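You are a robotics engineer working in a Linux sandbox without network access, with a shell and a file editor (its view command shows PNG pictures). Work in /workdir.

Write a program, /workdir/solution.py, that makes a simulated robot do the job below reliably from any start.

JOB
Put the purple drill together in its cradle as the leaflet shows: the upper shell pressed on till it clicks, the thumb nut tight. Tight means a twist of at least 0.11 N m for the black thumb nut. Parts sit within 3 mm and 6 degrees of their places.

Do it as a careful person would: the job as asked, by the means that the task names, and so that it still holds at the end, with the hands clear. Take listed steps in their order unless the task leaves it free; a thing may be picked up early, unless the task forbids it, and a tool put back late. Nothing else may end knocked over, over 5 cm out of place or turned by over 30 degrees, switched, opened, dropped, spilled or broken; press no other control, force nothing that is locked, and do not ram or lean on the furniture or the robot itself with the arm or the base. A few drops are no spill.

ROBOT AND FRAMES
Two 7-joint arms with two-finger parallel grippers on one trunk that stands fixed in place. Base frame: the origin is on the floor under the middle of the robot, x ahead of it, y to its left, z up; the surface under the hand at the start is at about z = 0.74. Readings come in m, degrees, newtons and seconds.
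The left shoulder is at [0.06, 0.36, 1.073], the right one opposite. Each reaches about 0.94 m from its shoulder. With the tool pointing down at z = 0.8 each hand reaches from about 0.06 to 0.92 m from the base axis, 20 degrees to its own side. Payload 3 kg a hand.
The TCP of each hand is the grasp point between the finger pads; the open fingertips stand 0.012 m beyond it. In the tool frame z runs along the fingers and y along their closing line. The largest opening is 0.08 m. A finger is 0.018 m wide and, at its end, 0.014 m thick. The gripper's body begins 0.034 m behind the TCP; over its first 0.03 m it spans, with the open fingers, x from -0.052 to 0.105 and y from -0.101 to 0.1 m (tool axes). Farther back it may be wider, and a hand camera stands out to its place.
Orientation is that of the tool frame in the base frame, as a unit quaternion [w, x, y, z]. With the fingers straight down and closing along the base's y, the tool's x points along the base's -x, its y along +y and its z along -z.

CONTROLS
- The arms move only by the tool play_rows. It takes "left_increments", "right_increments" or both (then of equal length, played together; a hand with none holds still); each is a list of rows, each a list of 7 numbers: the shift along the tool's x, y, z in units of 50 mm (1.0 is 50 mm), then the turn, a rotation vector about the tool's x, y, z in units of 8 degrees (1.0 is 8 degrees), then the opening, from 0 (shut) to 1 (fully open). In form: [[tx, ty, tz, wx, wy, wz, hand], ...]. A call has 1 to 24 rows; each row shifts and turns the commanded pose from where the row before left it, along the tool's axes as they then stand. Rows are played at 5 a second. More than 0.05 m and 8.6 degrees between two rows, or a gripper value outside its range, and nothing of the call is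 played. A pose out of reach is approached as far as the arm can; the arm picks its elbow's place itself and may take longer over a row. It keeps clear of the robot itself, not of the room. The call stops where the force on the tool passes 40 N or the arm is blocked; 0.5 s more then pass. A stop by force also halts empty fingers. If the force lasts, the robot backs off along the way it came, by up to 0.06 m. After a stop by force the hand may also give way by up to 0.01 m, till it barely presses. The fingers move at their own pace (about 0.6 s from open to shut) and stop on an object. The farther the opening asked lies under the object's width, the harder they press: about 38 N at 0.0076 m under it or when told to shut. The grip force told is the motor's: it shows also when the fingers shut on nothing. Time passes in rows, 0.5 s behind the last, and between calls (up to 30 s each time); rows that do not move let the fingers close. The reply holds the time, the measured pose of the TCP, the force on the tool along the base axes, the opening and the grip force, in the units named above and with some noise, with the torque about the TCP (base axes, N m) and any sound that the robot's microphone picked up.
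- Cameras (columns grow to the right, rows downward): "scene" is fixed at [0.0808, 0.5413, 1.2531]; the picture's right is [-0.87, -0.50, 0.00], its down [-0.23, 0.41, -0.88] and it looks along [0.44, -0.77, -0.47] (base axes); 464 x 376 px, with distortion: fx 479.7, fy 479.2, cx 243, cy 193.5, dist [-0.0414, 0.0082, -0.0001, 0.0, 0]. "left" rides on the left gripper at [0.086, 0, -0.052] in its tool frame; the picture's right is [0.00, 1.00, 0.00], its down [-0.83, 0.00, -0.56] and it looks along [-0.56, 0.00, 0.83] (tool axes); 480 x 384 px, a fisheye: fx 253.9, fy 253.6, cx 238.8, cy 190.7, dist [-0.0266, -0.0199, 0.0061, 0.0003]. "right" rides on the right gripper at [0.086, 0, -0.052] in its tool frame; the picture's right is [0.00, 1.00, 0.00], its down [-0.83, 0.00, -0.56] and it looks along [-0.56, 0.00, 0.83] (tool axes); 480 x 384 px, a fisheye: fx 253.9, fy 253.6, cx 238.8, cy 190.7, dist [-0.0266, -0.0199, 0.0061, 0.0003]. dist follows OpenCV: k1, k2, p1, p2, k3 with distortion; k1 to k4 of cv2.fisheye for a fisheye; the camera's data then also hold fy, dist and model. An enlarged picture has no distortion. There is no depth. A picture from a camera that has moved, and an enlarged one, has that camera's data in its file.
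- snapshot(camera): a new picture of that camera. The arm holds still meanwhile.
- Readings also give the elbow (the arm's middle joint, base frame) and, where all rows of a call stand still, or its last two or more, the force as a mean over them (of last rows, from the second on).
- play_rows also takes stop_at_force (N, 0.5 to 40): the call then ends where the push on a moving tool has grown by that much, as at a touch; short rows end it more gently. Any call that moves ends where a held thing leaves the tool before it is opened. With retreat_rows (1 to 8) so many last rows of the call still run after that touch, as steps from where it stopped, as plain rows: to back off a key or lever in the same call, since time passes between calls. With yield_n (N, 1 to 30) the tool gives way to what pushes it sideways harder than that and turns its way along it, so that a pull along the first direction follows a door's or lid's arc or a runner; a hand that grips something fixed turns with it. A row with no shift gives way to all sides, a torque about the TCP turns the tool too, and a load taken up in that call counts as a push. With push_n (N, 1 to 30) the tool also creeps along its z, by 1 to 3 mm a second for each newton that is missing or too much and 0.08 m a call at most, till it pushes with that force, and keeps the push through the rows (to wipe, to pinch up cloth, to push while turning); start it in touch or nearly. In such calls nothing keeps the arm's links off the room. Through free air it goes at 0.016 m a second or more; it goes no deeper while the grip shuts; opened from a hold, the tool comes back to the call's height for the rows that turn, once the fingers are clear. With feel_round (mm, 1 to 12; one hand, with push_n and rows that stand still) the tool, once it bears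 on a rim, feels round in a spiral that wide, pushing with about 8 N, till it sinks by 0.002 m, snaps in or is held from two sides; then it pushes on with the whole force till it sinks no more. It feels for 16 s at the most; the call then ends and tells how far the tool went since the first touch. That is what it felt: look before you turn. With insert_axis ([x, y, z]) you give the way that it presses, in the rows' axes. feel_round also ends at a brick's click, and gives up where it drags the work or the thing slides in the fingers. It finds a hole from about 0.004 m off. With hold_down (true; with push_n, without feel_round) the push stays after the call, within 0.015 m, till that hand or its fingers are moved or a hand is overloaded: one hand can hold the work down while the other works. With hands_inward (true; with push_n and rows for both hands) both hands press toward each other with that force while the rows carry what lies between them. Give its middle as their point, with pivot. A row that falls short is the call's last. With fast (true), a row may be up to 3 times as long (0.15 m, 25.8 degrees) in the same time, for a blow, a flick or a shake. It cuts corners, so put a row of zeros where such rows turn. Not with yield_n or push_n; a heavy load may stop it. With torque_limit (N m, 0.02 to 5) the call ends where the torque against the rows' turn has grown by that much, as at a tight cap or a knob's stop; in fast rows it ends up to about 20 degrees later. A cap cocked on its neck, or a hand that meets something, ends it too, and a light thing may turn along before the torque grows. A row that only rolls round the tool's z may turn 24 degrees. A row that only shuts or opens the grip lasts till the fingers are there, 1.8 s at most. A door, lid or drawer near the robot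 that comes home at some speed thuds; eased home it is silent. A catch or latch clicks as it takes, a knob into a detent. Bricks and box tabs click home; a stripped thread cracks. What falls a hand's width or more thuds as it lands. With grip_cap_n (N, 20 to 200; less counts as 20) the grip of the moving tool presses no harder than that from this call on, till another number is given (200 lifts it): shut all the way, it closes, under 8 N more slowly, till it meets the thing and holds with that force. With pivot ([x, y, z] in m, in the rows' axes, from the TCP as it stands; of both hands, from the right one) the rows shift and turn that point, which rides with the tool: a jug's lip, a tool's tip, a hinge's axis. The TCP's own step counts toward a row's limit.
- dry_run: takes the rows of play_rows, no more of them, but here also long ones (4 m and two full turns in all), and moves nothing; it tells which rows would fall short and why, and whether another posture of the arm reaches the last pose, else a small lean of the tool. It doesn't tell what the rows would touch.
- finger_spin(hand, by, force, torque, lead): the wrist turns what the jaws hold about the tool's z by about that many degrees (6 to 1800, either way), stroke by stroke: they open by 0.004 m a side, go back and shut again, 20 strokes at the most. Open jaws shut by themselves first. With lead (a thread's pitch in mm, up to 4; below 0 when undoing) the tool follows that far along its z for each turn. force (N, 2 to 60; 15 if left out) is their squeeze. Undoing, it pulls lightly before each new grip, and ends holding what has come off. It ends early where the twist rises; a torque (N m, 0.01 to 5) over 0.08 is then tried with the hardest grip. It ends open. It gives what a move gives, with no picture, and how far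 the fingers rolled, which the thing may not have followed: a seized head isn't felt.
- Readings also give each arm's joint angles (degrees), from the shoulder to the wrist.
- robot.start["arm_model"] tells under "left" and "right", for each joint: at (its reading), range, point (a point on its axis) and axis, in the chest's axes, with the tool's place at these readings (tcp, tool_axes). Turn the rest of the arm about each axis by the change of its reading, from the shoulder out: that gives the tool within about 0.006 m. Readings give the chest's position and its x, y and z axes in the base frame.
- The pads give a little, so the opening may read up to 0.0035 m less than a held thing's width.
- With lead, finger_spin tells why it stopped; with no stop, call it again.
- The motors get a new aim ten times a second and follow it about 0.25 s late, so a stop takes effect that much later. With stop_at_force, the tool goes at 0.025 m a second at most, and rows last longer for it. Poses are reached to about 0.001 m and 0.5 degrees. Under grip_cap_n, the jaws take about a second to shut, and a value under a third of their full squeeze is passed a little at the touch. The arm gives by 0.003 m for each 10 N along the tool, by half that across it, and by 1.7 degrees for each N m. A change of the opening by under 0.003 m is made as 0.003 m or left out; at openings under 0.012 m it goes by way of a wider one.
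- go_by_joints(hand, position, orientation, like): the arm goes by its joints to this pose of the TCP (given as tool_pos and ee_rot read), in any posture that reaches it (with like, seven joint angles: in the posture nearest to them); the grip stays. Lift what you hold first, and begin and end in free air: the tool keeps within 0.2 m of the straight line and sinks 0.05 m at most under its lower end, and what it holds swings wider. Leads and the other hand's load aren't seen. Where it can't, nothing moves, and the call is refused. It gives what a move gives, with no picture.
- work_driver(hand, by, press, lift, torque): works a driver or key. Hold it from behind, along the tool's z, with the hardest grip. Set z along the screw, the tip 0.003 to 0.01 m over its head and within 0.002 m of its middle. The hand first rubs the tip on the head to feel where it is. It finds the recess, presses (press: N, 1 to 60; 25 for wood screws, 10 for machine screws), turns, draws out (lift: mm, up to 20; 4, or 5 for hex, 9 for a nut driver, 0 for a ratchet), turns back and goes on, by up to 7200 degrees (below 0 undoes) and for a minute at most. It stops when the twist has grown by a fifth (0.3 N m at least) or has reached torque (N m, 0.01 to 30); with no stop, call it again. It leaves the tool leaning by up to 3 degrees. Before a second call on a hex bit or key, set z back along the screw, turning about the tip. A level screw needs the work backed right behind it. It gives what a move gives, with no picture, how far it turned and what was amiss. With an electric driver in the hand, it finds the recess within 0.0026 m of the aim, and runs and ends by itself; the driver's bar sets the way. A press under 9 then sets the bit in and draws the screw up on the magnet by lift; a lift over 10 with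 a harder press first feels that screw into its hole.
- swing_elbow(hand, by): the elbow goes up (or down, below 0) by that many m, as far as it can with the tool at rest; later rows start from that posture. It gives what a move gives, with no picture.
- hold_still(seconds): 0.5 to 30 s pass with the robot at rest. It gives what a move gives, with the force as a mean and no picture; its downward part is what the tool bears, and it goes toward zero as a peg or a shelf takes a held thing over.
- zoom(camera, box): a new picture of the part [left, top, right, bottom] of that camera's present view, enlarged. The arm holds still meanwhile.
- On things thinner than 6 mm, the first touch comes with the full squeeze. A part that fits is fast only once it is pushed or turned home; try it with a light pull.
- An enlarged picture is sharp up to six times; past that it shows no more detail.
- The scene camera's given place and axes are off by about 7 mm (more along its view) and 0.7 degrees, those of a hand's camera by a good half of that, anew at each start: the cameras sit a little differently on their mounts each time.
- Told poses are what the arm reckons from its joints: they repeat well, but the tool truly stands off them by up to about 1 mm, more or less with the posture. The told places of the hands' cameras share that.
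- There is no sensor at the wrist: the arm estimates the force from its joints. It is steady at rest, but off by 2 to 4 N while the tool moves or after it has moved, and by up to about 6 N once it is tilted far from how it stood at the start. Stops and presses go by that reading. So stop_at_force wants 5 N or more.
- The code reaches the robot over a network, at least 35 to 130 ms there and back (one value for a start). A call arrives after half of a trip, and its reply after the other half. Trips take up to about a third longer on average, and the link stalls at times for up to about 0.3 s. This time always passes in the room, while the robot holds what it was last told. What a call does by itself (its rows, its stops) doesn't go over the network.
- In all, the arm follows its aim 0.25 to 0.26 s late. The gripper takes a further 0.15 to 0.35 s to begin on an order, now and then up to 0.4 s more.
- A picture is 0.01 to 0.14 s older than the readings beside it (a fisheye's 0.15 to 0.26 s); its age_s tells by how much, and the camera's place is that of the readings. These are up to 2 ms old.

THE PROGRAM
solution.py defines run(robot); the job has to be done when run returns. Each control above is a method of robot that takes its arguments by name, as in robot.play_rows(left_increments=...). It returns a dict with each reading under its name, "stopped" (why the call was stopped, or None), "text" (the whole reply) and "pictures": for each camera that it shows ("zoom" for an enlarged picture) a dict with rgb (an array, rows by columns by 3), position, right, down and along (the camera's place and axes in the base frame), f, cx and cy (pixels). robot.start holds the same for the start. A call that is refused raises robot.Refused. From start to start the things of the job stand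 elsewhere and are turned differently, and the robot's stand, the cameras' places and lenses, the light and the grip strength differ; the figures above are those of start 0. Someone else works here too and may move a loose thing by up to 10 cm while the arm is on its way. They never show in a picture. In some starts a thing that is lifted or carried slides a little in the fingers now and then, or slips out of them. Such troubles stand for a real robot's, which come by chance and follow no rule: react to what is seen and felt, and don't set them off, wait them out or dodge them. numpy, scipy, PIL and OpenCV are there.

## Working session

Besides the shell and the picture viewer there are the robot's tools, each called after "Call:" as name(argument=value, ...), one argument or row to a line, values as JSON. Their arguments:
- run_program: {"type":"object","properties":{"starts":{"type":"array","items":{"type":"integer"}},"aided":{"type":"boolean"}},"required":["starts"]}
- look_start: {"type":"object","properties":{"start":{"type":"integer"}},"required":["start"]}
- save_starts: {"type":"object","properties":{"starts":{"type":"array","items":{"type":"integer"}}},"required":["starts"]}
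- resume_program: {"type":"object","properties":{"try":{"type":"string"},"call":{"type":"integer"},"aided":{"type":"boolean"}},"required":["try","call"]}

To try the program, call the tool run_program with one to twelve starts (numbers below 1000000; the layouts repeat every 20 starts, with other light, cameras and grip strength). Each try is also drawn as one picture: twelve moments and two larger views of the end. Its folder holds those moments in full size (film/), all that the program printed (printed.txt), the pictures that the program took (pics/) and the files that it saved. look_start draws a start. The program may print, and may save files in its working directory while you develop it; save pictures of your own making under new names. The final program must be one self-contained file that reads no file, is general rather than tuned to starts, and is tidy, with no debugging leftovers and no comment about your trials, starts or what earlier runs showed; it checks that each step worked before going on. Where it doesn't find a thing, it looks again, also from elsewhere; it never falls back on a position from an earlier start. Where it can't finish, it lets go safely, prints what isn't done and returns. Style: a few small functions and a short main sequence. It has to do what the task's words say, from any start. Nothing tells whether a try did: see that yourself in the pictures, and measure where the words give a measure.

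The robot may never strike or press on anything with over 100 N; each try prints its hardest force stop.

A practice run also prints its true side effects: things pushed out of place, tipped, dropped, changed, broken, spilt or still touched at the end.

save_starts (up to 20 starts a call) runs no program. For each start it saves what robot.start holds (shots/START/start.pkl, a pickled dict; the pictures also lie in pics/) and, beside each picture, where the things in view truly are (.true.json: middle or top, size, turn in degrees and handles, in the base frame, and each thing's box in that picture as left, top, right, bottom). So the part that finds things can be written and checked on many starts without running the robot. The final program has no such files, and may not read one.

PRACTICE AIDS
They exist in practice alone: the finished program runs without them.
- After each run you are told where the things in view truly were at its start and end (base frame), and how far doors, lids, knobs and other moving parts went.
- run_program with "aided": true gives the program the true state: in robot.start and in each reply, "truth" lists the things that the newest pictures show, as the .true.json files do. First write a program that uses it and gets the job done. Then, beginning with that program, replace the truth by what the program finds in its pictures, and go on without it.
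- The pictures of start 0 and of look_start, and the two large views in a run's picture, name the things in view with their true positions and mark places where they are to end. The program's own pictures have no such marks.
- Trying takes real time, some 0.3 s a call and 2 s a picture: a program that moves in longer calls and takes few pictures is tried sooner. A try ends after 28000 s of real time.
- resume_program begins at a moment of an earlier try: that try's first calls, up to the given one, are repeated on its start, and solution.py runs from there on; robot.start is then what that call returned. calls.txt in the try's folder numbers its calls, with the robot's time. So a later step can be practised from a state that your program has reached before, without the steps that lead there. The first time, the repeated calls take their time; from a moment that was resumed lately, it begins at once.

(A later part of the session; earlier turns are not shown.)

Call:
run_program(
  starts=[0,1,3,5],
  aided=true,
)

```text
start 0: the program ran to its end; ended at 1068 s after 750 calls; force stops 0; side effects: none; picture: runs/022_start0/film.png
truly, at the start (base frame, m): drill motor middle [0.779, -0.099, 0.758], turned -78.0 degrees; drill gearbox middle [0.661, -0.386, 0.762], turned -62.0 degrees; trigger switch middle [0.763, -0.22, 0.752], turned 87.0 degrees; speed control board middle [0.425, -0.602, 0.751], turned 86.0 degrees; contact block middle [0.445, -0.104, 0.751], turned 74.0 degrees; work light middle [0.526, -0.388, 0.75], turned -23.0 degrees; direction slider middle [0.455, -0.269, 0.769], turned -62.0 degrees; bit holder middle [0.714, -0.571, 0.746], turned -68.0 degrees; upper drill shell middle [0.579, 0.066, 0.755], turned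 44.0 degrees; black thumb nut middle [0.473, -0.439, 0.749], turned 154.0 degrees; slider stand middle [0.455, -0.269, 0.752], turned -62.0 degrees; battery cell middle [0.538, 0.243, 0.766], turned 90.0 degrees; battery cell middle [0.592, 0.243, 0.766], turned 90.0 degrees; lower drill shell middle [0.621, -0.153, 0.79], turned -90.0 degrees; battery cell middle [0.538, 0.297, 0.766], turned 90.0 degrees; cell stand middle [0.565, 0.27, 0.748], turned -90.0 degrees
truly, at the end (base frame, m): drill motor middle [0.69, -0.129, 0.779], turned -89.0 degrees; drill gearbox middle [0.69, -0.23, 0.779], turned -90.0 degrees; trigger switch middle [0.635, -0.162, 0.779], turned -90.0 degrees; speed control board middle [0.588, -0.135, 0.779], turned 90.0 degrees; contact block middle [0.532, -0.141, 0.779], turned -90.0 degrees; work light middle [0.543, -0.189, 0.779], turned -90.0 degrees; direction slider middle [0.661, -0.154, 0.779], turned -91.0 degrees; bit holder middle [0.542, -0.131, 0.806], turned -90.0 degrees; upper drill shell middle [0.621, -0.153, 0.794], turned -90.0 degrees; black thumb nut middle [0.542, -0.107, 0.822], turned 79.0 degrees; battery cell middle [0.538, 0.583, 0.766], turned 90.0 degrees; slider stand middle [0.455, -0.269, 0.752], turned -62.0 degrees; battery cell middle [0.538, 0.297, 0.766], turned 90.0 degrees; battery case middle [0.6, 0.438, 0.761], turned -90.0 degrees; battery cell middle [0.538, 0.637, 0.766], turned 90.0 degrees; battery cell middle [0.592, 0.583, 0.766], turned 90.0 degrees
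Trying again: the fingers met something on their way to the motor
Trying again: the fingers met something on their way to the motor
Trying again: the right arm was stopped: stopped in row 5 (right hand): the held thing left the tool; the commanded pose is now the measured one

start 1: the program ran to its end; ended at 1616 s after 993 calls; force stops 0; side effects: none; picture: runs/022_start1/film.png
truly, at the start (base frame, m): drill motor middle [0.449, -0.162, 0.758], turned 41.0 degrees; drill gearbox middle [0.732, -0.201, 0.762], turned -99.0 degrees; trigger switch middle [0.642, -0.271, 0.752], turned 113.0 degrees; speed control board middle [0.647, -0.34, 0.751], turned -12.0 degrees; contact block middle [0.878, -0.2, 0.751], turned -73.0 degrees; work light middle [0.713, -0.088, 0.75], turned 98.0 degrees; direction slider middle [0.583, -0.123, 0.769], turned -100.0 degrees; bit holder middle [0.518, -0.016, 0.746], turned -115.0 degrees; upper drill shell middle [0.683, 0.217, 0.755], turned 89.0 degrees; black thumb nut middle [0.551, -0.374, 0.749], turned 149.0 degrees; lower drill shell middle [0.67, 0.047, 0.79], turned -90.0 degrees; slider stand middle [0.583, -0.123, 0.752], turned -100.0 degrees; purple drill leaflet middle [0.923, 0.087, 0.873], turned -90.0 degrees; battery cell middle [0.642, 0.443, 0.766], turned 90.0 degrees; battery cell middle [0.588, 0.443, 0.766], turned 90.0 degrees; battery cover middle [0.755, 0.47, 0.776], turned -90.0 degrees
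truly, at the end (base frame, m): drill motor middle [0.449, -0.162, 0.758], turned 41.0 degrees; drill gearbox middle [0.74, -0.031, 0.779], turned -91.0 degrees; trigger switch middle [0.685, 0.038, 0.779], turned -90.0 degrees; speed control board middle [0.639, 0.066, 0.779], turned -90.0 degrees; contact block middle [0.582, 0.06, 0.779], turned -90.0 degrees; work light middle [0.592, 0.012, 0.779], turned -90.0 degrees; direction slider middle [0.479, 0.079, 0.767], turned 90.0 degrees; bit holder middle [0.593, 0.071, 0.806], turned -90.0 degrees; upper drill shell middle [0.671, 0.047, 0.794], turned -90.0 degrees; black thumb nut middle [0.593, 0.094, 0.822], turned 74.0 degrees; battery cell middle [0.588, 0.443, 0.766], turned 90.0 degrees; battery cell middle [0.588, 0.497, 0.766], turned 90.0 degrees; cell stand middle [0.615, 0.47, 0.748], turned -90.0 degrees; battery cell middle [0.642, 0.443, 0.766], turned 90.0 degrees; battery cell middle [0.642, 0.497, 0.766], turned 90.0 degrees
Trying again: the motor is not where it was
Trying again: the motor is not where it was
Trying again: the motor is not where it was
Trying again: the motor is not where it was
Trying again: the motor is not where it was
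Trying again: the motor is not where it was
Trying again: the motor is not where it was
Trying again: the motor is not where it was
Trying again: the motor is not where it was
Trying again: the motor is not where it was
Trying again: the motor is not where it was
Trying again: the motor is not where it was
LOST motor the motor could not be put in
Trying again: the direction slider has slid too far in the fingers
Trying again: the direction slider is not where it was
Trying again: the direction slider is not where it was
Trying again: the direction slider is not where it was
Trying again: the direction slider is not where it was
Trying again: the direction slider is not where it was
Trying again: the direction slider is not where it was
Trying again: the direction slider is not where it was
Trying again: the direction slider is not where it was
Trying again: the direction slider is not where it was
Trying again: the direction slider is not where it was
Trying again: the direction slider is not where it was
LOST direction slider the direction slider could not be put in
Trying again: the fingers met something on their way to the contact block

start 3: the program ran to its end; ended at 1281 s after 802 calls; force stops 0; side effects: none; picture: runs/022_start3/film.png
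truly, at the start (base frame, m): drill motor middle [0.559, 0.036, 0.758], turned 0.0 degrees; drill gearbox middle [0.893, -0.355, 0.762], turned -142.0 degrees; trigger switch middle [0.693, -0.386, 0.752], turned -165.0 degrees; speed control board middle [0.479, -0.321, 0.751], turned -113.0 degrees; contact block middle [0.596, -0.175, 0.751], turned 159.0 degrees; work light middle [0.575, -0.233, 0.75], turned -115.0 degrees; direction slider middle [0.544, -0.052, 0.769], turned -82.0 degrees; bit holder middle [0.777, -0.313, 0.746], turned 122.0 degrees; upper drill shell middle [0.686, 0.203, 0.755], turned 28.0 degrees; black thumb nut middle [0.675, -0.284, 0.749], turned -54.0 degrees; battery cell middle [0.688, 0.393, 0.766], turned 90.0 degrees; battery cell middle [0.742, 0.393, 0.766], turned 90.0 degrees; battery cell middle [0.688, 0.447, 0.766], turned 90.0 degrees; cell stand middle [0.715, 0.42, 0.748], turned -90.0 degrees; battery cell middle [0.742, 0.447, 0.766], turned 90.0 degrees; lower drill shell middle [0.771, -0.003, 0.79], turned -90.0 degrees
truly, at the end (base frame, m): drill motor middle [0.84, 0.02, 0.779], turned -90.0 degrees; drill gearbox middle [0.839, -0.081, 0.779], turned -91.0 degrees; trigger switch middle [0.785, -0.012, 0.779], turned -90.0 degrees; contact block middle [0.682, 0.01, 0.779], turned -91.0 degrees; work light middle [0.692, -0.038, 0.779], turned -90.0 degrees; direction slider middle [0.81, -0.004, 0.779], turned -90.0 degrees; bit holder middle [0.692, 0.021, 0.806], turned -90.0 degrees; upper drill shell middle [0.77, -0.003, 0.794], turned -91.0 degrees; black thumb nut middle [0.692, 0.044, 0.822], turned 172.0 degrees; battery cell middle [0.688, 0.447, 0.766], turned 90.0 degrees; battery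 cell middle [0.688, 0.393, 0.766], turned 90.0 degrees
Trying again: the right arm was stopped: stopped in row 2 (right hand): the held thing left the tool; the commanded pose is now the measured one
Trying again: the right arm was stopped: stopped in row 2 (right hand): the held thing left the tool; the commanded pose is now the measured one
Trying again: the right arm was stopped: stopped in row 8 (right hand): the held thing left the tool; the commanded pose is now the measured one

start 5: the program ran to its end; ended at 171 s after 121 calls; force stops 0; side effects: none; picture: runs/022_start5/film.png
truly, at the start (base frame, m): drill motor middle [0.622, -0.204, 0.758], turned -175.0 degrees; drill gearbox middle [0.783, -0.172, 0.762], turned -108.0 degrees; trigger switch middle [0.489, 0.003, 0.752], turned -45.0 degrees; speed control board middle [0.486, -0.096, 0.751], turned 91.0 degrees; contact block middle [0.683, -0.413, 0.751], turned -100.0 degrees; work light middle [0.449, -0.183, 0.75], turned -44.0 degrees; direction slider middle [0.617, -0.116, 0.769], turned -126.0 degrees; bit holder middle [0.776, -0.312, 0.746], turned 35.0 degrees; upper drill shell middle [0.681, 0.254, 0.755], turned 11.0 degrees; black thumb nut middle [0.848, -0.288, 0.749], turned 75.0 degrees; lower drill shell middle [0.67, 0.047, 0.79], turned -90.0 degrees; battery cell middle [0.642, 0.443, 0.766], turned 90.0 degrees; battery cell middle [0.588, 0.443, 0.766], turned 90.0 degrees; slider stand middle [0.617, -0.116, 0.752], turned -126.0 degrees; battery cover middle [0.755, 0.47, 0.776], turned -90.0 degrees; cell stand middle [0.615, 0.47, 0.748], turned -90.0 degrees
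truly, at the end (base frame, m): drill motor middle [0.622, -0.204, 0.758], turned -175.0 degrees; drill gearbox middle [0.783, -0.172, 0.762], turned -108.0 degrees; trigger switch middle [0.489, 0.003, 0.752], turned -45.0 degrees; speed control board middle [0.486, -0.096, 0.751], turned 91.0 degrees; contact block middle [0.683, -0.413, 0.751], turned -100.0 degrees; work light middle [0.449, -0.183, 0.75], turned -44.0 degrees; direction slider middle [0.617, -0.116, 0.769], turned -126.0 degrees; bit holder middle [0.776, -0.312, 0.746], turned 35.0 degrees; upper drill shell middle [0.681, 0.254, 0.755], turned 11.0 degrees; black thumb nut middle [0.848, -0.288, 0.749], turned 75.0 degrees; battery cell middle [0.588, 0.443, 0.766], turned 90.0 degrees; battery cell middle [0.588, 0.497, 0.766], turned 90.0 degrees; cell stand middle [0.615, 0.47, 0.748], turned -90.0 degrees; battery cell middle [0.642, 0.443, 0.766], turned 90.0 degrees; battery cell middle [0.642, 0.497, 0.766], turned 90.0 degrees
Not done: the right camera did not make out the lower shell
```

```bash
cd /workdir; for d in runs/022*; do echo == $d; cat $d/printed.txt | tail -8; grep -h "inspect\|!!\|LOST\|SLI\|FELL\|heard\|END\|finger_spin\|FLIP\|plan " $d/log.txt | cut -c1-200; done
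```

```text
== runs/022_start0
Trying again: the fingers met something on their way to the motor
Trying again: the fingers met something on their way to the motor
Trying again: the right arm was stopped: stopped in row 5 (right hand): the held thing left the tool; the commanded pose is now the measured one
#119 search SLIDER_IN_STAND [(0.52, array([ 455.1, -269.7,  -62.2])), (0.52, array([ 455.1, -269.7,  118. ])), (0.48, array([ 453.6, -269.8,  -62.7]))]
  plan right cost 2 pitch 0 roll 0 w 43 open 55 lift 0 seats True goal [ 690.3 -229.   778.7   -0.1   -0.1  -89.7]
    held vs plan [-0.7 -0.2 -0.2 -0.   0.2  0.5] opening 43.6 err [  0.2   0.3 -44.9] yaw 0.0 tilt 0
    #164 inspect5 gearbox [ 0.3  0.1 -0.9  0.6 -0.2  0.1] [0.55, 0.56, 0.46, 0.47, 0.55, 0.47, 0.37] err [-0.7  1.  -0.3] yaw 0.3 tilt 0
  plan right cost 83 pitch 0 roll 0 w 36 open 39 lift 6 seats True goal [ 689.7 -128.   778.5   -0.1   -0.1  -89.7]
    !! Mishap the fingers met something on their way to the motor
  plan right cost 85 pitch 0 roll 0 w 36 open 39 lift 6 seats True goal [ 689.7 -128.   778.5   -0.1   -0.1  -89.7]
    !! Mishap the fingers met something on their way to the motor
  plan right cost 83 pitch 0 roll 0 w 36 open 39 lift 6 seats True goal [ 689.7 -128.   778.5   -0.1   -0.1  -89.7]
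    held vs plan [-0.3 -0.1  0.2  0.  -0.   0.1] opening 35.3 err [  0.    1.3 -45.5] yaw -0.2 tilt 0
    #230 inspect10 motor [ 0.4  0.2 -0.4  0.4  0.1 -0.1] [0.72, 0.72, 0.72, 0.44, 0.52, 0.63, 0.72] err [-1.2  1.  -0.5] yaw 0.4 tilt 0
  plan right cost 41 pitch -12 roll 0 w 53 open 65 lift 0 seats False goal [440.    0.  751.5   0.    0.  -60. ]
    held vs plan [-1.   1.4 -0.3  0.2 -0.1 -0.1] opening 54.800000000000004 err [ -0.6   0.8 -43.9] yaw -0.1 tilt 0
  plan right cost 3 pitch 0 roll 0 w 32 open 44 lift 1 seats True goal [ 634.8 -147.3  778.5   -0.1   -0.1  -89.7]
    held vs plan [-0.4 -0.2  0.2 -0.1 -0.1  0.1] opening 31.0 err [  0.2   1.2 -45.4] yaw 0.5 tilt 0
    #296 inspect18 trigger switch [ 0.4  0.2 -0.2  0.3  0.2  0.4] [0.76, 0.74, 0.76, 0.59, 0.57, 0.73, 0.52] err [-1.   0.  -0.4] yaw 0.4 tilt 0
    #301 search SLIDER_IN_STAND [(0.4, array([ 454.9, -268.8,  -62. ])), (0.4, array([ 454.9, -268.8,  118. ])), (0.4, array([ 454.9, -268.8,  -62. ]))]
  plan right cost 4 pitch 0 roll 0 w 14 open 26 lift 0 seats True goal [ 659.8 -153.2  778.5   -0.1   -0.1  -89.7]
    #306 search SLIDER_IN_STAND [(0.56, array([ 454.4, -268.1,  -61.8]))]
    #313 fit19 SLIDER moved [-0.3 -1.  -0.2 -0.   0.1  1.1] merit 0.46
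    #313 fit20 SLIDER moved [-0.  -0.  -0.4 -2.   0.2 -0.1] merit 0.52
    held vs plan [-0.3 -1.  -0.2 -0.   0.1  1.1] opening 13.2 err [  0.5   2.  -45.4] yaw 1.2 tilt 0
    #333 inspect23 direction slider [ 0.1 -0.5  0.4  0.1 -0.3 -0.1] [0.66, 0.66, 0.66, 0.66, 0.45, 0.65, 0.66] err [-1.1  0.8 -0.3] yaw 1.4 tilt 0
  plan right cost 4 pitch 0 roll 0 w 20 open 32 lift 0 seats True goal [ 587.7 -134.6  778.5   -0.1   -0.1  -89.7]
    held vs plan [-0.1 -0.7  0.3 -0.1  0.  -0.3] opening 19.099999999999998 err [  0.3   0.1 -45.4] yaw 179.5 tilt 0
    #358 hold26 SLID [-0.7 -0.   0.6  0.  -0.5 -0.3] [0.8, 0.75, 0.72, 0.8, 0.54, 0.52, 0.72] op 19.1
    #378 inspect28 speed board [-0.7 -0.1 -0.4 -0.2  0.3  0.2] [0.88, 0.58, 0.6, 0.59, 0.71, 0.88, 0.55] err [-0.3  0.9 -0.3] yaw -179.6 tilt 0
  plan right cost 1 pitch 0 roll 0 w 18 open 30 lift 0 seats True goal [ 542.  -183.9  778.6   -0.1   -0.1  -89.7]
    held vs plan [-0.4 -0.1  0.2  0.1  0.   0.2] opening 17.2 err [ -0.2   1.8 -46.9] yaw 0.4 tilt 0
    #423 inspect33 work light [ 0.6  0.1 -0.3  3.   0.1  0.1] [0.82, 0.83, 0.69, 0.81, 0.83, 0.57, 0.83] err [-1.2  0.7 -0.3] yaw 0.4 tilt 0
  plan right cost 11 pitch 0 roll 0 w 38 open 50 lift 0 seats False goal [ 420.  -160.   750.5    0.     0.     0. ]
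    held vs plan [-0.2  0.6  0.2  0.1 -0.   0.1] opening 37.3 err [  0.4   1.1 -45.5] yaw 0.0 tilt 0
  plan right cost 1 pitch 0 roll 0 w 20 open 32 lift 0 seats True goal [ 538.8 -140.9  778.5   -0.1   -0.1  -89.7]
    held vs plan [ 0.2 -0.1  0.1  0.   0.5  0.4] opening 18.8 err [  0.3   0.8 -45.3] yaw -0.1 tilt 0
    #552 inspect44 contact block [ 0.4  0.8 -0.2  0.1 -0.4  0.1] [0.78, 0.74, 0.78, 0.6, 0.51, 0.78, 0.6] err [-0.6 -0.4 -0.5] yaw 0.3 tilt 0
  plan right cost 1 pitch 0 roll 0 w 44 open 56 lift 0 seats True goal [ 620.3 -152.4  778.5   -0.1   -0.1  -89.7]
    held vs plan [-0.1 -0.2  0.2 -0.   0.1  0.4] opening 42.9 err [ -1.    2.  -45.5] yaw 0.8 tilt 0
    #594 inspect49 upper shell [ 0.  -0.1  2.7 -0.   0.2 -0. ] [0.61, 0.73, 0.6, 0.45, 0.53, 0.46, 0.38] err [-0.7  0.6 -2. ] yaw 0.3 tilt 0
  #599 play_rows {'push_n': 30} STOP: None F [-12.2, -4.2, 29.1] pos [0.636, -0.1473, 0.8134] op 0.0 ['heard: snap']
  plan right cost 2 pitch 0 roll 0 w 18 open 26 lift 0 seats True goal [ 541.7 -129.8  805.6   -0.1   -0.1  -89.7]
    held vs plan [ 0.1 -0.1 -0.2 -0.   0.2  0.2] opening 16.8 err [  0.8   1.6 -44.3] yaw -0.0 tilt 0
    #620 play_rows {} STOP: the held thing left the tool; the commanded pose is now the measured o F [0.8, -0.1, -2.9] pos [0.6675, -0.4511, 0.8537] op 0.0 ['heard: thud']
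    !! Mishap the right arm was stopped: stopped in row 5 (right hand): the held thing left the tool; the commanded pose is now the measured one
  SLIP bit holder at [ 665.8 -445.4  845.5    0.3   -0.1  -73.5]
  FELL bit holder {'name': 'bit holder', 'centre': [0.678, -0.488, 0.746], 'size': [0.064, 0.018, 0.012], 'yaw': -71.0, 'tilt': 0, 'foot_top_z': [0.74, 0.752]}
  FELL bit holder {'name': 'bit holder', 'centre': [0.678, -0.488, 0.746], 'size': [0.064, 0.018, 0.012], 'yaw': -71.0, 'tilt': 0, 'foot_top_z': [0.74, 0.752]}
  plan right cost 2 pitch 0 roll 0 w 18 open 26 lift 0 seats True goal [ 541.7 -129.8  805.6   -0.1   -0.1  -89.7]
    held vs plan [ 0.  -0.2  0.4 -0.1  0.   0.7] opening 16.8 err [  0.6   1.5 -45.4] yaw 0.4 tilt 0
    #674 hold54 SLID [-0.5  0.   1.3  0.1  1.1  0.1] [0.76, 0.76, 0.76, 0.76, 0.76, 0.76, 0.76] op 16.8
    #688 inspect56 bit holder [0.4 0.5 0.2 0.1 0.  0. ] [0.84, 0.84, 0.84, 0.83, 0.59, 0.84, 0.84] err [-1.3  0.2 -0.4] yaw 0.3 tilt 0
  plan right cost 1 pitch 0 roll 0 w 22 open 34 lift 0 seats True goal [ 541.6 -106.8  821.2   -0.1   -0.1  -89.7]
    held vs plan [ 0.  -0.1  0.2  0.  -0.2  0.5] opening 21.8 err [ -0.5   1.  -45.3] yaw -155.0 tilt 0
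    #710 hold59 SLID [-0.6  0.1  0.4  0.2 -0.5 -0. ] [0.44, 0.4, 0.43, 0.35, 0.27, 0.44, 0.43] op 21.5
    #722 inspect61 thumb nut [ 0.1 -0.1  4.4 -0.1 -0.3 -0.3] [0.38, 0.43, 0.39, 0.43, 0.42, 0.4, 0.42] err [-0.1  0.9 -5.6] yaw -168.8 tilt 0
  #727 inspect62 thumb nut [ 0.8  0.8  4.9  0.3  1.  -0.1] [0.17, 0.44, 0.44, 0.33, 0.34, 0.44, 0.44] err [-1.4  0.2 -5.8] yaw -168.7 tilt 0
  #731 finger_spin {'hand': 'right', 'by': 900, 'force': 15, 'torque': 0.18, 'lead': 0.8} STOP: None F [-0.4, 0.4, -1.7] pos [0.5411, -0.1077, 0.8335] op 0.0347 []
  #733 inspect63 thumb nut [0.3 1.3 4.1 0.8 0.2 0.5] [0.22, 0.54, 0.54, 0.54, 0.54, 0.54, 0.54] err [-0.4  1.2 -3.8] yaw 14.3 tilt 0
  #739 finger_spin {'hand': 'right', 'by': 900, 'force': 15, 'torque': 0.18, 'lead': 0.8} STOP: None F [0.1, -0.5, -2.9] pos [0.5414, -0.107, 0.8327] op 0.0347 []
  #741 inspect64 thumb nut [0.4 0.9 1.8 0.7 0.1 0.7] [0.5, 0.5, 0.5, 0.5, 0.5, 0.5, 0.5] err [-0.4  1.2 -1.8] yaw -165.7 tilt 0
  #744 finger_spin {'hand': 'right', 'by': 900, 'force': 15, 'torque': 0.18, 'lead': 0.8} STOP: the twist at the wrist rose to the torque asked for F [0.6, 1.3, 0.6] pos [0.5418, -0.1076, 0.8324] op 0
  #746 inspect65 thumb nut [-0.5  1.1  1.2  0.6  0.3  0.1] [0.54, 0.54, 0.54, 0.54, 0.55, 0.54, 0.55] err [-0.4  0.2 -0.8] yaw -168.7 tilt 0
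END 750 1170s
== runs/022_start1
Trying again: the direction slider is not where it was
Trying again: the direction slider is not where it was
Trying again: the direction slider is not where it was
Trying again: the direction slider is not where it was
Trying again: the direction slider is not where it was
Trying again: the direction slider is not where it was
LOST direction slider the direction slider could not be put in
Trying again: the fingers met something on their way to the contact block
#119 search SLIDER_IN_STAND [(0.56, array([ 583.7, -122.4,   79.1])), (0.56, array([ 583.7, -122.4, -101. ])), (0.46, array([ 581.4, -122.3, -100.2]))]
  plan right cost 2 pitch 0 roll 0 w 18 open 30 lift 0 seats False goal [ 660.  -140.   750.6    0.     0.     0. ]
    held vs plan [-0.4  0.1 -0.   0.  -0.2  0.1] opening 17.1 err [  0.4   0.1 -44.3] yaw 0.3 tilt 0
    #146 hold3 SLID [ 1.2 -0.7 -0.6  0.2 -0.1 -0.2] [0.71, 0.68, 0.7, 0.48, 0.7, 0.45, 0.49] op 17.1
  plan right cost 3 pitch 0 roll 0 w 43 open 55 lift 0 seats True goal [739.7 -29.8 779.5   0.2   0.  -90.4]
    held vs plan [-0.9 -0.  -0.1  0.   0.4 -0.3] opening 43.5 err [  0.3   0.7 -44.5] yaw -0.6 tilt 0
    #200 inspect8 gearbox [-0.6  0.3 -0.5  0.5  0.2 -0.1] [0.52, 0.52, 0.44, 0.52, 0.45, 0.46, 0.43] err [0.7 0.2 0.5] yaw -0.4 tilt 0
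  plan left cost 22 pitch 0 roll 0 w 36 open 48 lift 7 seats True goal [741.   70.5 779.6   0.1  -0.1 -90.1]
    !! Mishap the motor is not where it was
  plan left cost 22 pitch 0 roll 0 w 36 open 48 lift 7 seats True goal [741.   70.5 779.6   0.1  -0.1 -90.1]
    !! Mishap the motor is not where it was
  plan left cost 22 pitch 0 roll 0 w 36 open 48 lift 7 seats True goal [741.   70.5 779.6   0.1  -0.1 -90.1]
    !! Mishap the motor is not where it was
  plan left cost 22 pitch 0 roll 0 w 36 open 48 lift 7 seats True goal [741.   70.5 779.6   0.1  -0.1 -90.1]
    !! Mishap the motor is not where it was
  plan left cost 22 pitch 0 roll 0 w 36 open 48 lift 7 seats True goal [741.   70.5 779.6   0.1  -0.1 -90.1]
    !! Mishap the motor is not where it was
  plan left cost 22 pitch 0 roll 0 w 36 open 48 lift 7 seats True goal [741.   70.5 779.6   0.1  -0.1 -90.1]
    !! Mishap the motor is not where it was
  plan left cost 22 pitch 0 roll 0 w 36 open 48 lift 7 seats True goal [741.   70.5 779.6   0.1  -0.1 -90.1]
    !! Mishap the motor is not where it was
  plan left cost 22 pitch 0 roll 0 w 36 open 48 lift 7 seats True goal [741.   70.5 779.6   0.1  -0.1 -90.1]
    !! Mishap the motor is not where it was
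  plan left cost 22 pitch 0 roll 0 w 36 open 48 lift 7 seats True goal [741.   70.5 779.6   0.1  -0.1 -90.1]
    !! Mishap the motor is not where it was
  plan left cost 22 pitch 0 roll 0 w 36 open 48 lift 7 seats True goal [741.   70.5 779.6   0.1  -0.1 -90.1]
    !! Mishap the motor is not where it was
  plan left cost 22 pitch 0 roll 0 w 36 open 48 lift 7 seats True goal [741.   70.5 779.6   0.1  -0.1 -90.1]
    !! Mishap the motor is not where it was
  plan left cost 22 pitch 0 roll 0 w 36 open 48 lift 7 seats True goal [741.   70.5 779.6   0.1  -0.1 -90.1]
    !! Mishap the motor is not where it was
  !! Trouble the motor could not be put in
LOST motor the motor could not be put in
  plan right cost 3 pitch 0 roll 0 w 32 open 44 lift 0 seats True goal [685.3  52.6 779.6   0.2   0.  -90.4]
    held vs plan [-0.5 -0.  -0.1  0.   0.2 -0. ] opening 31.099999999999998 err [  1.6   1.  -43.4] yaw -0.1 tilt 0
    #449 inspect13 trigger switch [-0.2  0.4  0.2 -0.1 -0.6 -0. ] [0.74, 0.73, 0.56, 0.72, 0.74, 0.51, 0.49] err [ 0.4 -0.1  0.4] yaw -0.5 tilt 0
    #454 search SLIDER_IN_STAND [(0.69, array([ 583. , -123.1,   79.3])), (0.68, array([ 583. , -123.1, -100.7])), (0.68, array([ 583. , -123.1,   79.3]))]
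  plan right cost 1 pitch 0 roll 0 w 14 open 26 lift 0 seats True goal [710.2  46.5 779.7   0.2   0.  -90.4]
    #459 search SLIDER_IN_STAND [(0.34, array([ 582.9, -122.7,   79.4]))]
    #465 fit14 SLIDER moved [-0.1  0.3  0.   0.  -0.1  0.1] merit 0.39
    #465 fit15 SLIDER moved [-0.   0.2 -0.6 -2.6 -0.3 -0.1] merit 0.38
    held vs plan [-0.1  0.3  0.   0.  -0.1  0.1] opening 13.2 err [ -0.4   0.5 -46.3] yaw 179.3 tilt 0
    #472 hold16 SLID [ 2.4 -0.  -0.9 -0.  -3.   0. ] [0.48, 0.51, 0.51, 0.43, 0.47, 0.51, 0.44] op 13.2
    !! Mishap the direction slider has slid too far in the fingers
    #490 search SLIDER_IN_STAND []
      #494 search SLIDER_IN_STAND [(0.21, array([ 579.3, -131.9,  -99.8])), (0.2, array([ 579.3, -131.8,   79.7]))]
    #499 search SLIDER_IN_STAND [(0.32, array([ 583.1, -122.8, -100.6])), (0.32, array([ 583.1, -122.8,   79.3]))]
  plan right cost 1 pitch 0 roll 0 w 14 open 26 lift 0 seats True goal [710.2  46.5 779.7   0.2   0.  -90.4]
    #504 search SLIDER_IN_STAND []
    !! Mishap the direction slider is not where it was
    #511 search SLIDER_IN_STAND [(0.37, array([ 583.1, -122.9,   79.3])), (0.37, array([ 583.1, -122.9, -100.7])), (0.37, array([ 583.1, -122.9,   79.3]))]
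  plan right cost 1 pitch 0 roll 0 w 14 open 26 lift 0 seats True goal [710.2  46.5 779.7   0.2   0.  -90.4]
    #516 search SLIDER_IN_STAND []
    !! Mishap the direction slider is not where it was
    #523 search SLIDER_IN_STAND [(0.38, array([ 583.1, -122.9,   79.3])), (0.38, array([ 583.1, -122.9, -100.7])), (0.38, array([ 583.1, -122.9, -100.7]))]
  plan right cost 1 pitch 0 roll 0 w 14 open 26 lift 0 seats True goal [710.2  46.5 779.7   0.2   0.  -90.4]
    #528 search SLIDER_IN_STAND []
    !! Mishap the direction slider is not where it was
    #535 search SLIDER_IN_STAND [(0.39, array([ 582.9, -122.9,   79.3])), (0.39, array([ 582.9, -122.9, -100.7])), (0.39, array([ 582.9, -122.9,   79.3]))]
  plan right cost 1 pitch 0 roll 0 w 14 open 26 lift 0 seats True goal [710.2  46.5 779.7   0.2   0.  -90.4]
    #540 search SLIDER_IN_STAND []
    !! Mishap the direction slider is not where it was
    #547 search SLIDER_IN_STAND [(0.37, array([ 583.2, -122.9,   79.3])), (0.37, array([ 583.2, -122.9, -100.7])), (0.37, array([ 583.2, -122.9, -100.7]))]
  plan right cost 1 pitch 0 roll 0 w 14 open 26 lift 0 seats True goal [710.2  46.5 779.7   0.2   0.  -90.4]
    #552 search SLIDER_IN_STAND []
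    !! Mishap the direction slider is not where it was
    #559 search SLIDER_IN_STAND [(0.37, array([ 583.1, -123. , -100.7])), (0.37, array([ 583.1, -123.1,   79.3])), (0.37, array([ 583.1, -123. ,   79.3]))]
  plan right cost 1 pitch 0 roll 0 w 14 open 26 lift 0 seats True goal [710.2  46.5 779.7   0.2   0.  -90.4]
    #564 search SLIDER_IN_STAND []
    !! Mishap the direction slider is not where it was
    #571 search SLIDER_IN_STAND [(0.37, array([ 582.8, -122.9,   79.3])), (0.37, array([ 582.8, -122.9, -100.7])), (0.37, array([ 582.8, -122.9,   79.3]))]
  plan right cost 1 pitch 0 roll 0 w 14 open 26 lift 0 seats True goal [710.2  46.5 779.7   0.2   0.  -90.4]
    #576 search SLIDER_IN_STAND []
    !! Mishap the direction slider is not where it was
    #583 search SLIDER_IN_STAND [(0.34, array([ 583.2, -122.7, -100.7])), (0.32, array([ 583.2, -122.8,   79.3])), (0.32, array([ 583.2, -122.7, -100.7]))]
  plan right cost 1 pitch 0 roll 0 w 14 open 26 lift 0 seats True goal [710.2  46.5 779.7   0.2   0.  -90.4]
    #588 search SLIDER_IN_STAND []
    !! Mishap the direction slider is not where it was
    #595 search SLIDER_IN_STAND [(0.38, array([ 583.2, -122.7, -100.7])), (0.38, array([ 583.2, -122.7,   79.3])), (0.38, array([ 583.2, -122.7,   79.3]))]
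  plan right cost 1 pitch 0 roll 0 w 14 open 26 lift 0 seats True goal [710.2  46.5 779.7   0.2   0.  -90.4]
    #600 search SLIDER_IN_STAND []
    !! Mishap the direction slider is not where it was
    #607 search SLIDER_IN_STAND [(0.36, array([ 583. , -122.6,   79.3])), (0.36, array([ 583. , -122.6, -100.7]))]
  plan right cost 1 pitch 0 roll 0 w 14 open 26 lift 0 seats True goal [710.2  46.5 779.7   0.2   0.  -90.4]
    #612 search SLIDER_IN_STAND []
    !! Mishap the direction slider is not where it was
    #619 search SLIDER_IN_STAND [(0.37, array([ 583.1, -122.8,   79.3])), (0.37, array([ 583.1, -122.8, -100.7])), (0.37, array([ 583.1, -122.8,   79.3]))]
  plan right cost 1 pitch 0 roll 0 w 14 open 26 lift 0 seats True goal [710.2  46.5 779.7   0.2   0.  -90.4]
    #624 search SLIDER_IN_STAND []
    !! Mishap the direction slider is not where it was
  !! Trouble the direction slider could not be put in
LOST direction slider the direction slider could not be put in
  plan right cost 3 pitch 0 roll 0 w 20 open 32 lift 0 seats True goal [638.4  66.  779.6   0.   -0.2  89.6]
    held vs plan [-0.   0.9  0.1  0.3  0.3 -0. ] opening 19.0 err [  0.7   0.4 -44.6] yaw 179.5 tilt 0
    #652 hold20 SLID [-0.5  0.1  0.5  0.1 -0.5 -0. ] [0.77, 0.68, 0.71, 0.67, 0.55, 0.71, 0.48] op 19.0
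    #670 inspect22 speed board [-0.7  0.5 -0.2 -0.4  0.3 -0.2] [0.84, 0.69, 0.74, 0.52, 0.48, 0.71, 0.5] err [0.5 0.1 0.8] yaw 179.5 tilt 0
  plan right cost 1 pitch 0 roll 0 w 18 open 30 lift 0 seats True goal [592.   17.3 779.3   0.2   0.  -90.4]
    held vs plan [-0.4 -0.   0.2 -0.1 -0.2 -0.5] opening 17.1 err [  1.    0.2 -44.8] yaw -0.4 tilt 0
    #708 inspect27 work light [-0.2  0.7  0.1  2.4 -0.1  0.4] [0.83, 0.8, 0.71, 0.82, 0.78, 0.71, 0.56] err [ 0.4 -0.3  0.2] yaw -0.4 tilt 0
  plan right cost 83 pitch -24 roll 0 w 38 open 50 lift 0 seats False goal [ 680.  -240.   751.6   -0.    -0.   -90. ]
    !! Mishap the fingers met something on their way to the contact block
  plan right cost 83 pitch -24 roll 0 w 38 open 50 lift 0 seats False goal [ 680.  -240.   751.6   -0.    -0.   -90. ]
    held vs plan [-0.   0.5 -0.3 -0.3  0.2 -0.4] opening 37.199999999999996 err [  1.3  -0.2 -41.7] yaw -0.9 tilt 0
    #746 hold30 SLID [-1.2 -0.   0.6  0.   1.1 -0.3] [0.64, 0.52, 0.52, 0.62, 0.63, 0.64, 0.51] op 37.2
  plan right cost 2 pitch 0 roll 0 w 20 open 32 lift 0 seats True goal [589.3  60.4 779.4   0.2   0.  -90.4]
    held vs plan [ 0.9  0.1  0.2  0.1 -0.1 -0.6] opening 18.8 err [  1.1   0.4 -44.5] yaw -1.2 tilt 0
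    #787 inspect35 contact block [-0.4  0.3 -0.2 -0.1 -0.5  0.1] [0.77, 0.75, 0.74, 0.61, 0.6, 0.76, 0.75] err [ 0.7 -0.2  0.4] yaw -0.4 tilt 0
  plan left cost 7 pitch 0 roll 0 w 44 open 56 lift 0 seats True goal [671.5  46.6 779.5   0.1  -0.1 -90.1]
    held vs plan [-0.7  0.9  0.2 -0.1  0.1  1. ] opening 42.8 err [  1.8  -0.3 -45.1] yaw -0.4 tilt 0
    #834 hold40 SLID [-0.3 -0.   0.6  0.1  3.3  0. ] [0.68, 0.69, 0.68, 0.68, 0.69, 0.68, 0.69] op 42.8
    #853 inspect41 upper shell [-0.  -0.8  3.   0.2  0.2  0.2] [0.59, 0.7, 0.52, 0.35, 0.36, 0.4, 0.54] err [-0.5  0.6 -1. ] yaw -0.1 tilt 0
  #861 play_rows {'push_n': 30} STOP: None F [-12.4, -8.0, 28.8] pos [0.6864, 0.0527, 0.8135] op 0.0 ['heard: snap']
  plan right cost 3 pitch 0 roll 0 w 18 open 26 lift 0 seats True goal [592.4  71.3 806.6   0.2   0.  -90.4]
    held vs plan [-0.4 -0.  -0.2  0.  -0.4 -0. ] opening 16.9 err [  0.7   1.5 -44.7] yaw -0.4 tilt 0
    #913 inspect46 bit holder [ 0.4  0.1 -0.1 -0.1  0.   0.1] [0.81, 0.81, 0.81, 0.81, 0.77, 0.59, 0.42] err [-0.6  0.3  0.6] yaw -0.4 tilt 0
  plan right cost 1 pitch 0 roll 0 w 22 open 34 lift 0 seats True goal [592.5  94.2 822.3   0.2  -0.1 -30.4]
    held vs plan [ 0.2 -0.3  0.2 -0.1 -0.1 -0.2] opening 22.1 err [  1.4   0.6 -44.1] yaw -97.3 tilt 0
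    #959 inspect51 thumb nut [-0.3  0.7  4.7  0.6 -0.7 -0. ] [0.35, 0.45, 0.39, 0.45, 0.24, 0.44, 0.38] err [ 0.1  0.3 -4.7] yaw -97.5 tilt 0
  #963 inspect52 thumb nut [-0.1  0.8  4.6  0.1  0.5  0.2] [0.13, 0.43, 0.31, 0.42, 0.42, 0.41, 0.42] err [-0.5  0.2 -4.7] yaw -157.4 tilt 0
  #976 finger_spin {'hand': 'right', 'by': 900, 'force': 15, 'torque': 0.18, 'lead': 0.8} STOP: None F [1.7, 1.9, 1.8] pos [0.5927, 0.0937, 0.836] op 0.0353 []
  #978 inspect53 thumb nut [-0.2 -1.8  3.8 -0.9 -0.2 -0.1] [0.28, 0.43, 0.43, 0.44, 0.33, 0.43, 0.31] err [ 0.5  0.2 -2.7] yaw 22.6 tilt 0
  #983 finger_spin {'hand': 'right', 'by': 900, 'force': 15, 'torque': 0.18, 'lead': 0.8} STOP: None F [1.8, 0.7, -0.5] pos [0.5911, 0.0942, 0.8349] op 0.0351 []
  #985 inspect54 thumb nut [-1.3 -1.7  1.3 -0.7 -0.2  0.6] [0.42, 0.41, 0.27, 0.29, 0.39, 0.39, 0.39] err [ 1.5  1.2 -0.7] yaw -157.4 tilt 0
  #987 finger_spin {'hand': 'right', 'by': 900, 'force': 15, 'torque': 0.18, 'lead': 0.8} STOP: the twist at the wrist rose to the torque asked for F [1.4, 0.2, -0.3] pos [0.593, 0.0934, 0.8335] op 0.
  #989 inspect55 thumb nut [-0.1 -1.7  0.8 -0.8 -0.2 -0.3] [0.41, 0.41, 0.41, 0.3, 0.3, 0.4, 0.41] err [-0.5  0.2  0.3] yaw -164.4 tilt 0
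END 993 1625s
== runs/022_start3
Trying again: the right arm was stopped: stopped in row 2 (right hand): the held thing left the tool; the commanded pose is now the measured one
Trying again: the right arm was stopped: stopped in row 2 (right hand): the held thing left the tool; the commanded pose is now the measured one
Trying again: the right arm was stopped: stopped in row 8 (right hand): the held thing left the tool; the commanded pose is now the measured one
#119 search SLIDER_IN_STAND [(0.46, array([544.5, -52.5, -81.3])), (0.46, array([544.5, -52.5,  98.6])), (0.44, array([543.9, -52.7,  97.9]))]
  plan right cost 46 pitch 24 roll 5 w 43 open 55 lift 5 seats True goal [840.3 -79.7 778.6  -0.1  -0.  -89.9]
    held vs plan [-1.   0.4  0.1 -0.1  0.2 -0.4] opening 43.0 err [  0.6  -0.4 -44.6] yaw 2.2 tilt 14
    #146 hold3 SLID [-2.3  0.6 -1.4  0.4 11.8  0.7] [0.06, 0.32, 0.34, 0.61, 0.37, 0.3, 0.2] op 43.0
    #156 inspect5 gearbox [-1.1 -0.3 -0.2 -0.   0.5  0.5] [0.42, 0.35, 0.34, 0.32, 0.33, 0.36, 0.27] err [ 1.8  0.3 -0.5] yaw 0.2 tilt 0
  plan right cost 5 pitch 0 roll 0 w 36 open 48 lift 0 seats False goal [560.   60.  757.9  -0.   -0.  -90. ]
    held vs plan [-0.4  0.1  0.1 -0.1  0.1  0. ] opening 35.4 err [ -0.9   0.5 -45.2] yaw 0.4 tilt 0
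  plan left cost 71 pitch 18 roll -11 w 36 open 48 lift 16 seats True goal [839.4  21.2 778.9  -0.1  -0.  -89.8]
    held vs plan [ 0.3 -0.  -0.1 -0.  -0.2  3.3] opening 35.0 err [  0.2   0.4 -44.8] yaw 0.4 tilt 0
    #236 inspect13 motor [-0.5  0.3  0.6  0.1 -0.6 -0.4] [0.58, 0.57, 0.58, 0.5, 0.5, 0.48, 0.47] err [ 0.5 -0.2 -0. ] yaw -0.0 tilt 0
  plan right cost 30 pitch 12 roll 0 w 32 open 44 lift 3 seats True goal [785.1   2.2 778.5  -0.1  -0.  -89.9]
    !! Mishap the right arm was stopped: stopped in row 2 (right hand): the held thing left the tool; the commanded pose is now the measured one
  SLIP trigger switch at [ 706.7 -382.9  796.5   -0.1   -0.3 -165.1]
  FELL trigger switch {'name': 'trigger switch', 'centre': [0.694, -0.378, 0.752], 'size': [0.056, 0.032, 0.024], 'yaw': 158.0, 'tilt': 0, 'foot_top_z': [0.74, 0.764]}
  FELL trigger switch {'name': 'trigger switch', 'centre': [0.694, -0.378, 0.752], 'size': [0.056, 0.032, 0.024], 'yaw': 158.0, 'tilt': 0, 'foot_top_z': [0.74, 0.764]}
  plan right cost 30 pitch 12 roll 0 w 32 open 44 lift 3 seats True goal [785.1   2.2 778.5  -0.1  -0.  -89.9]
    held vs plan [ 0.2  0.1  0.7 -0.1  0.  -0.1] opening 31.2 err [  0.2  -0.5 -44.1] yaw 0.1 tilt 0
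    #331 inspect20 trigger switch [ 0.1 -0.1 -0.2  0.2 -0.1  0.1] [0.72, 0.54, 0.54, 0.54, 0.52, 0.51, 0.53] err [ 0.2  0.4 -0.2] yaw -0.2 tilt 0
    #336 search SLIDER_IN_STAND [(0.64, array([544.3, -52.3,  98.3])), (0.64, array([544.3, -52.3, -81.7])), (0.64, array([544.3, -52.3, -81.7]))]
  plan right cost 28 pitch -24 roll 0 w 14 open 26 lift 3 seats True goal [810.1  -3.7 778.5  -0.1  -0.  -89.9]
    #341 search SLIDER_IN_STAND [(0.44, array([543.9, -52.1, -81.7]))]
    #347 fit21 SLIDER moved [-0.4  0.2  0.   0.   0.2  0.7] merit 0.46
    #347 fit22 SLIDER moved [-0.   0.  -0.   0.1  0.4 -0. ] merit 0.47
    held vs plan [-0.4  0.2  0.   0.   0.2  0.7] opening 13.0 err [  1.4   0.4 -44. ] yaw 0.9 tilt 1
    #374 inspect25 direction slider [ 0.1  0.5  0.2 -0.1 -0.1  0. ] [0.52, 0.29, 0.5, 0.51, 0.27, 0.27, 0.52] err [ 0.  -1.  -0.2] yaw -0.3 tilt 0
  plan right cost 4 pitch 0 roll 0 w 20 open 32 lift 0 seats True goal [738.1  15.1 778.6  -0.1  -0.  -89.9]
    held vs plan [ 0.3 -0.6  0.8 -0.4 -0.1 -0.1] opening 19.0 err [ -0.2   0.5 -44.6] yaw 179.9 tilt 0
    #411 hold28 SLID [-0.2  0.1  1.7 -0.1 -1.2 -0.5] [0.73, 0.76, 0.51, 0.65, 0.76, 0.68, 0.73] op 19.0
    #431 inspect30 speed board [-1.4 -0.3 -0.   0.1 -0.1  0.1] [0.74, 0.72, 0.57, 0.57, 0.77, 0.84, 0.57] err [ 1.4  0.5 -0.4] yaw 179.7 tilt 0
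  plan right cost 3 pitch 0 roll 0 w 18 open 30 lift 0 seats True goal [692.2 -34.  778.7  -0.1  -0.  -89.9]
    !! Mishap the right arm was stopped: stopped in row 2 (right hand): the held thing left the tool; the commanded pose is now the measured one
  SLIP work light at [ 576.8 -229.1  794.9   -0.4    0.2 -116.2]
  FELL work light {'name': 'work light', 'centre': [0.575, -0.233, 0.75], 'size': [0.026, 0.018, 0.02], 'yaw': -116.0, 'tilt': 0, 'foot_top_z': [0.74, 0.76]}
  FELL work light {'name': 'work light', 'centre': [0.575, -0.233, 0.75], 'size': [0.026, 0.018, 0.02], 'yaw': -116.0, 'tilt': 0, 'foot_top_z': [0.74, 0.76]}
  plan right cost 3 pitch 0 roll 0 w 18 open 30 lift 0 seats True goal [692.2 -34.  778.7  -0.1  -0.  -89.9]
    held vs plan [ 0.2  0.1 -0.2 -0.1 -0.3  0.4] opening 17.1 err [  0.8  -0.1 -45.2] yaw 0.2 tilt 0
    !! Mishap the right arm was stopped: stopped in row 8 (right hand): the held thing left the tool; the commanded pose is now the measured one
  SLIP work light at [680.2 -54.5 815.   -0.5  -0.  -92.7]
  FELL work light {'name': 'work light', 'centre': [0.658, -0.094, 0.75], 'size': [0.026, 0.018, 0.02], 'yaw': -98.0, 'tilt': 0, 'foot_top_z': [0.74, 0.76]}
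  FELL work light {'name': 'work light', 'centre': [0.658, -0.094, 0.75], 'size': [0.026, 0.018, 0.02], 'yaw': -98.0, 'tilt': 0, 'foot_top_z': [0.74, 0.76]}
  plan right cost 2 pitch 0 roll 0 w 18 open 30 lift 0 seats True goal [692.2 -34.  778.7  -0.1  -0.  -89.9]
    held vs plan [-0.5  0.1  0.3 -0.  -0.1  0.2] opening 17.1 err [  0.2   1.  -45.5] yaw 0.5 tilt 0
    #559 inspect39 work light [ 0.2 -0.  -0.4 -1.2 -0.1 -0. ] [0.83, 0.67, 0.83, 0.83, 0.82, 0.83, 0.83] err [ 0.5  0.3 -0.3] yaw 0.0 tilt 0
  plan right cost 4 pitch 0 roll 0 w 20 open 32 lift 0 seats True goal [689.1   9.  778.6  -0.1  -0.  -89.9]
    held vs plan [ 0.2  0.2  0.1 -0.1  0.1 -0.5] opening 18.9 err [  1.3   0.2 -44.2] yaw 0.2 tilt 0
    #611 inspect45 contact block [-0.  -0.4  0.   0.1 -0.3  0.5] [0.76, 0.76, 0.76, 0.61, 0.74, 0.57, 0.76] err [ 0.3  0.6 -0.3] yaw -0.0 tilt 0
  plan left cost 9 pitch 0 roll 0 w 44 open 56 lift 0 seats True goal [770.   -3.  779.   -0.1  -0.  -89.8]
    held vs plan [-0.1  0.5  0.7  0.   0.1 -0. ] opening 43.0 err [ -2.   -1.  -45.5] yaw 0.6 tilt 0
    #663 inspect50 upper shell [-0.5 -0.6  2.1  0.2 -0.1  0.3] [0.62, 0.62, 0.58, 0.45, 0.45, 0.45, 0.59] err [-0.   1.  -1.5] yaw 0.2 tilt 0
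  #677 play_rows {'push_n': 30} STOP: None F [-3.8, -1.9, 20.2] pos [0.7808, -0.0001, 0.8125] op 0.0 ['heard: snap']
  plan right cost 3 pitch 0 roll 0 w 18 open 26 lift 0 seats True goal [692.1  20.1 805.7  -0.1  -0.  -89.9]
    held vs plan [ 0.3  0.2  0.4 -0.1  0.2 -0.3] opening 17.0 err [  0.4   0.  -45.4] yaw -0.3 tilt 0
    #714 inspect55 bit holder [ 0.3 -0.  -0.2  0.1  0.   0.5] [0.84, 0.84, 0.84, 0.66, 0.84, 0.84, 0.84] err [ 0.1  0.1 -0.3] yaw 0.1 tilt 0
  plan right cost 1 pitch 0 roll 0 w 22 open 34 lift 0 seats True goal [692.1  43.1 821.4  -0.    0.1  60.1]
    held vs plan [-0.5 -0.2  0.6 -0.   0.1  0.4] opening 22.1 err [  0.8  -0.1 -44.6] yaw -138.7 tilt 0
    #740 hold58 SLID [-0.8  0.1  0.6 -0.1 -0.6 -0. ] [0.38, 0.35, 0.38, 0.3, 0.38, 0.23, 0.38] op 21.9
    #760 inspect60 thumb nut [-0.   0.1  5.2 -0.6 -0.   0.1] [0.38, 0.41, 0.41, 0.41, 0.4, 0.41, 0.4] err [ 0.2  0.  -5.6] yaw -111.9 tilt 0
  #764 inspect61 thumb nut [ 0.3  0.4  4.9  0.1  0.8 -0. ] [0.16, 0.42, 0.36, 0.42, 0.35, 0.41, 0.41] err [ 0.1  0.1 -5.6] yaw 98.1 tilt 0
  #777 finger_spin {'hand': 'right', 'by': 900, 'force': 15, 'torque': 0.18, 'lead': 0.8} STOP: None F [-0.2, -0.4, 0.6] pos [0.6912, 0.0418, 0.8346] op 0.035 []
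  #779 inspect62 thumb nut [-1.2 -1.9  3.9 -0.8 -0.2  0.5] [0.3, 0.43, 0.38, 0.26, 0.42, 0.43, 0.43] err [ 1.1  1.1 -3.6] yaw -82.9 tilt 0
  #787 finger_spin {'hand': 'right', 'by': 900, 'force': 15, 'torque': 0.18, 'lead': 0.8} STOP: None F [0.3, -0.4, 1.5] pos [0.6911, 0.0425, 0.8333] op 0.0355 []
  #789 inspect63 thumb nut [-1.1 -1.9  1.6 -0.5  0.   0.6] [0.36, 0.36, 0.28, 0.33, 0.3, 0.37, 0.36] err [ 1.1  1.1 -1.6] yaw 88.1 tilt 0
  #792 finger_spin {'hand': 'right', 'by': 900, 'force': 15, 'torque': 0.18, 'lead': 0.8} STOP: the twist at the wrist rose to the torque asked for F [-0.5, 0.7, 0.6] pos [0.6919, 0.0428, 0.8331] op 0
  #794 inspect64 thumb nut [ 0.9 -1.6  1.7 -1.3 -0.   0.1] [0.46, 0.45, 0.46, 0.36, 0.47, 0.45, 0.34] err [ 0.1  0.1 -0.6] yaw 96.1 tilt 0
  #796 finger_spin {'hand': 'right', 'by': 900, 'force': 15, 'torque': 0.18, 'lead': 0.8} STOP: the twist at the wrist rose to the torque asked for F [0.1, -0.2, -0.2] pos [0.6919, 0.0434, 0.8332] op 
  #798 inspect65 thumb nut [-0.8 -1.2  1.5 -1.1  0.6 -0.3] [0.44, 0.37, 0.43, 0.43, 0.35, 0.43, 0.43] err [ 0.1 -0.9 -0.6] yaw 98.1 tilt 0
END 802 1337s
== runs/022_start5
Not done: the right camera did not make out the lower shell
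END 121 153s
```

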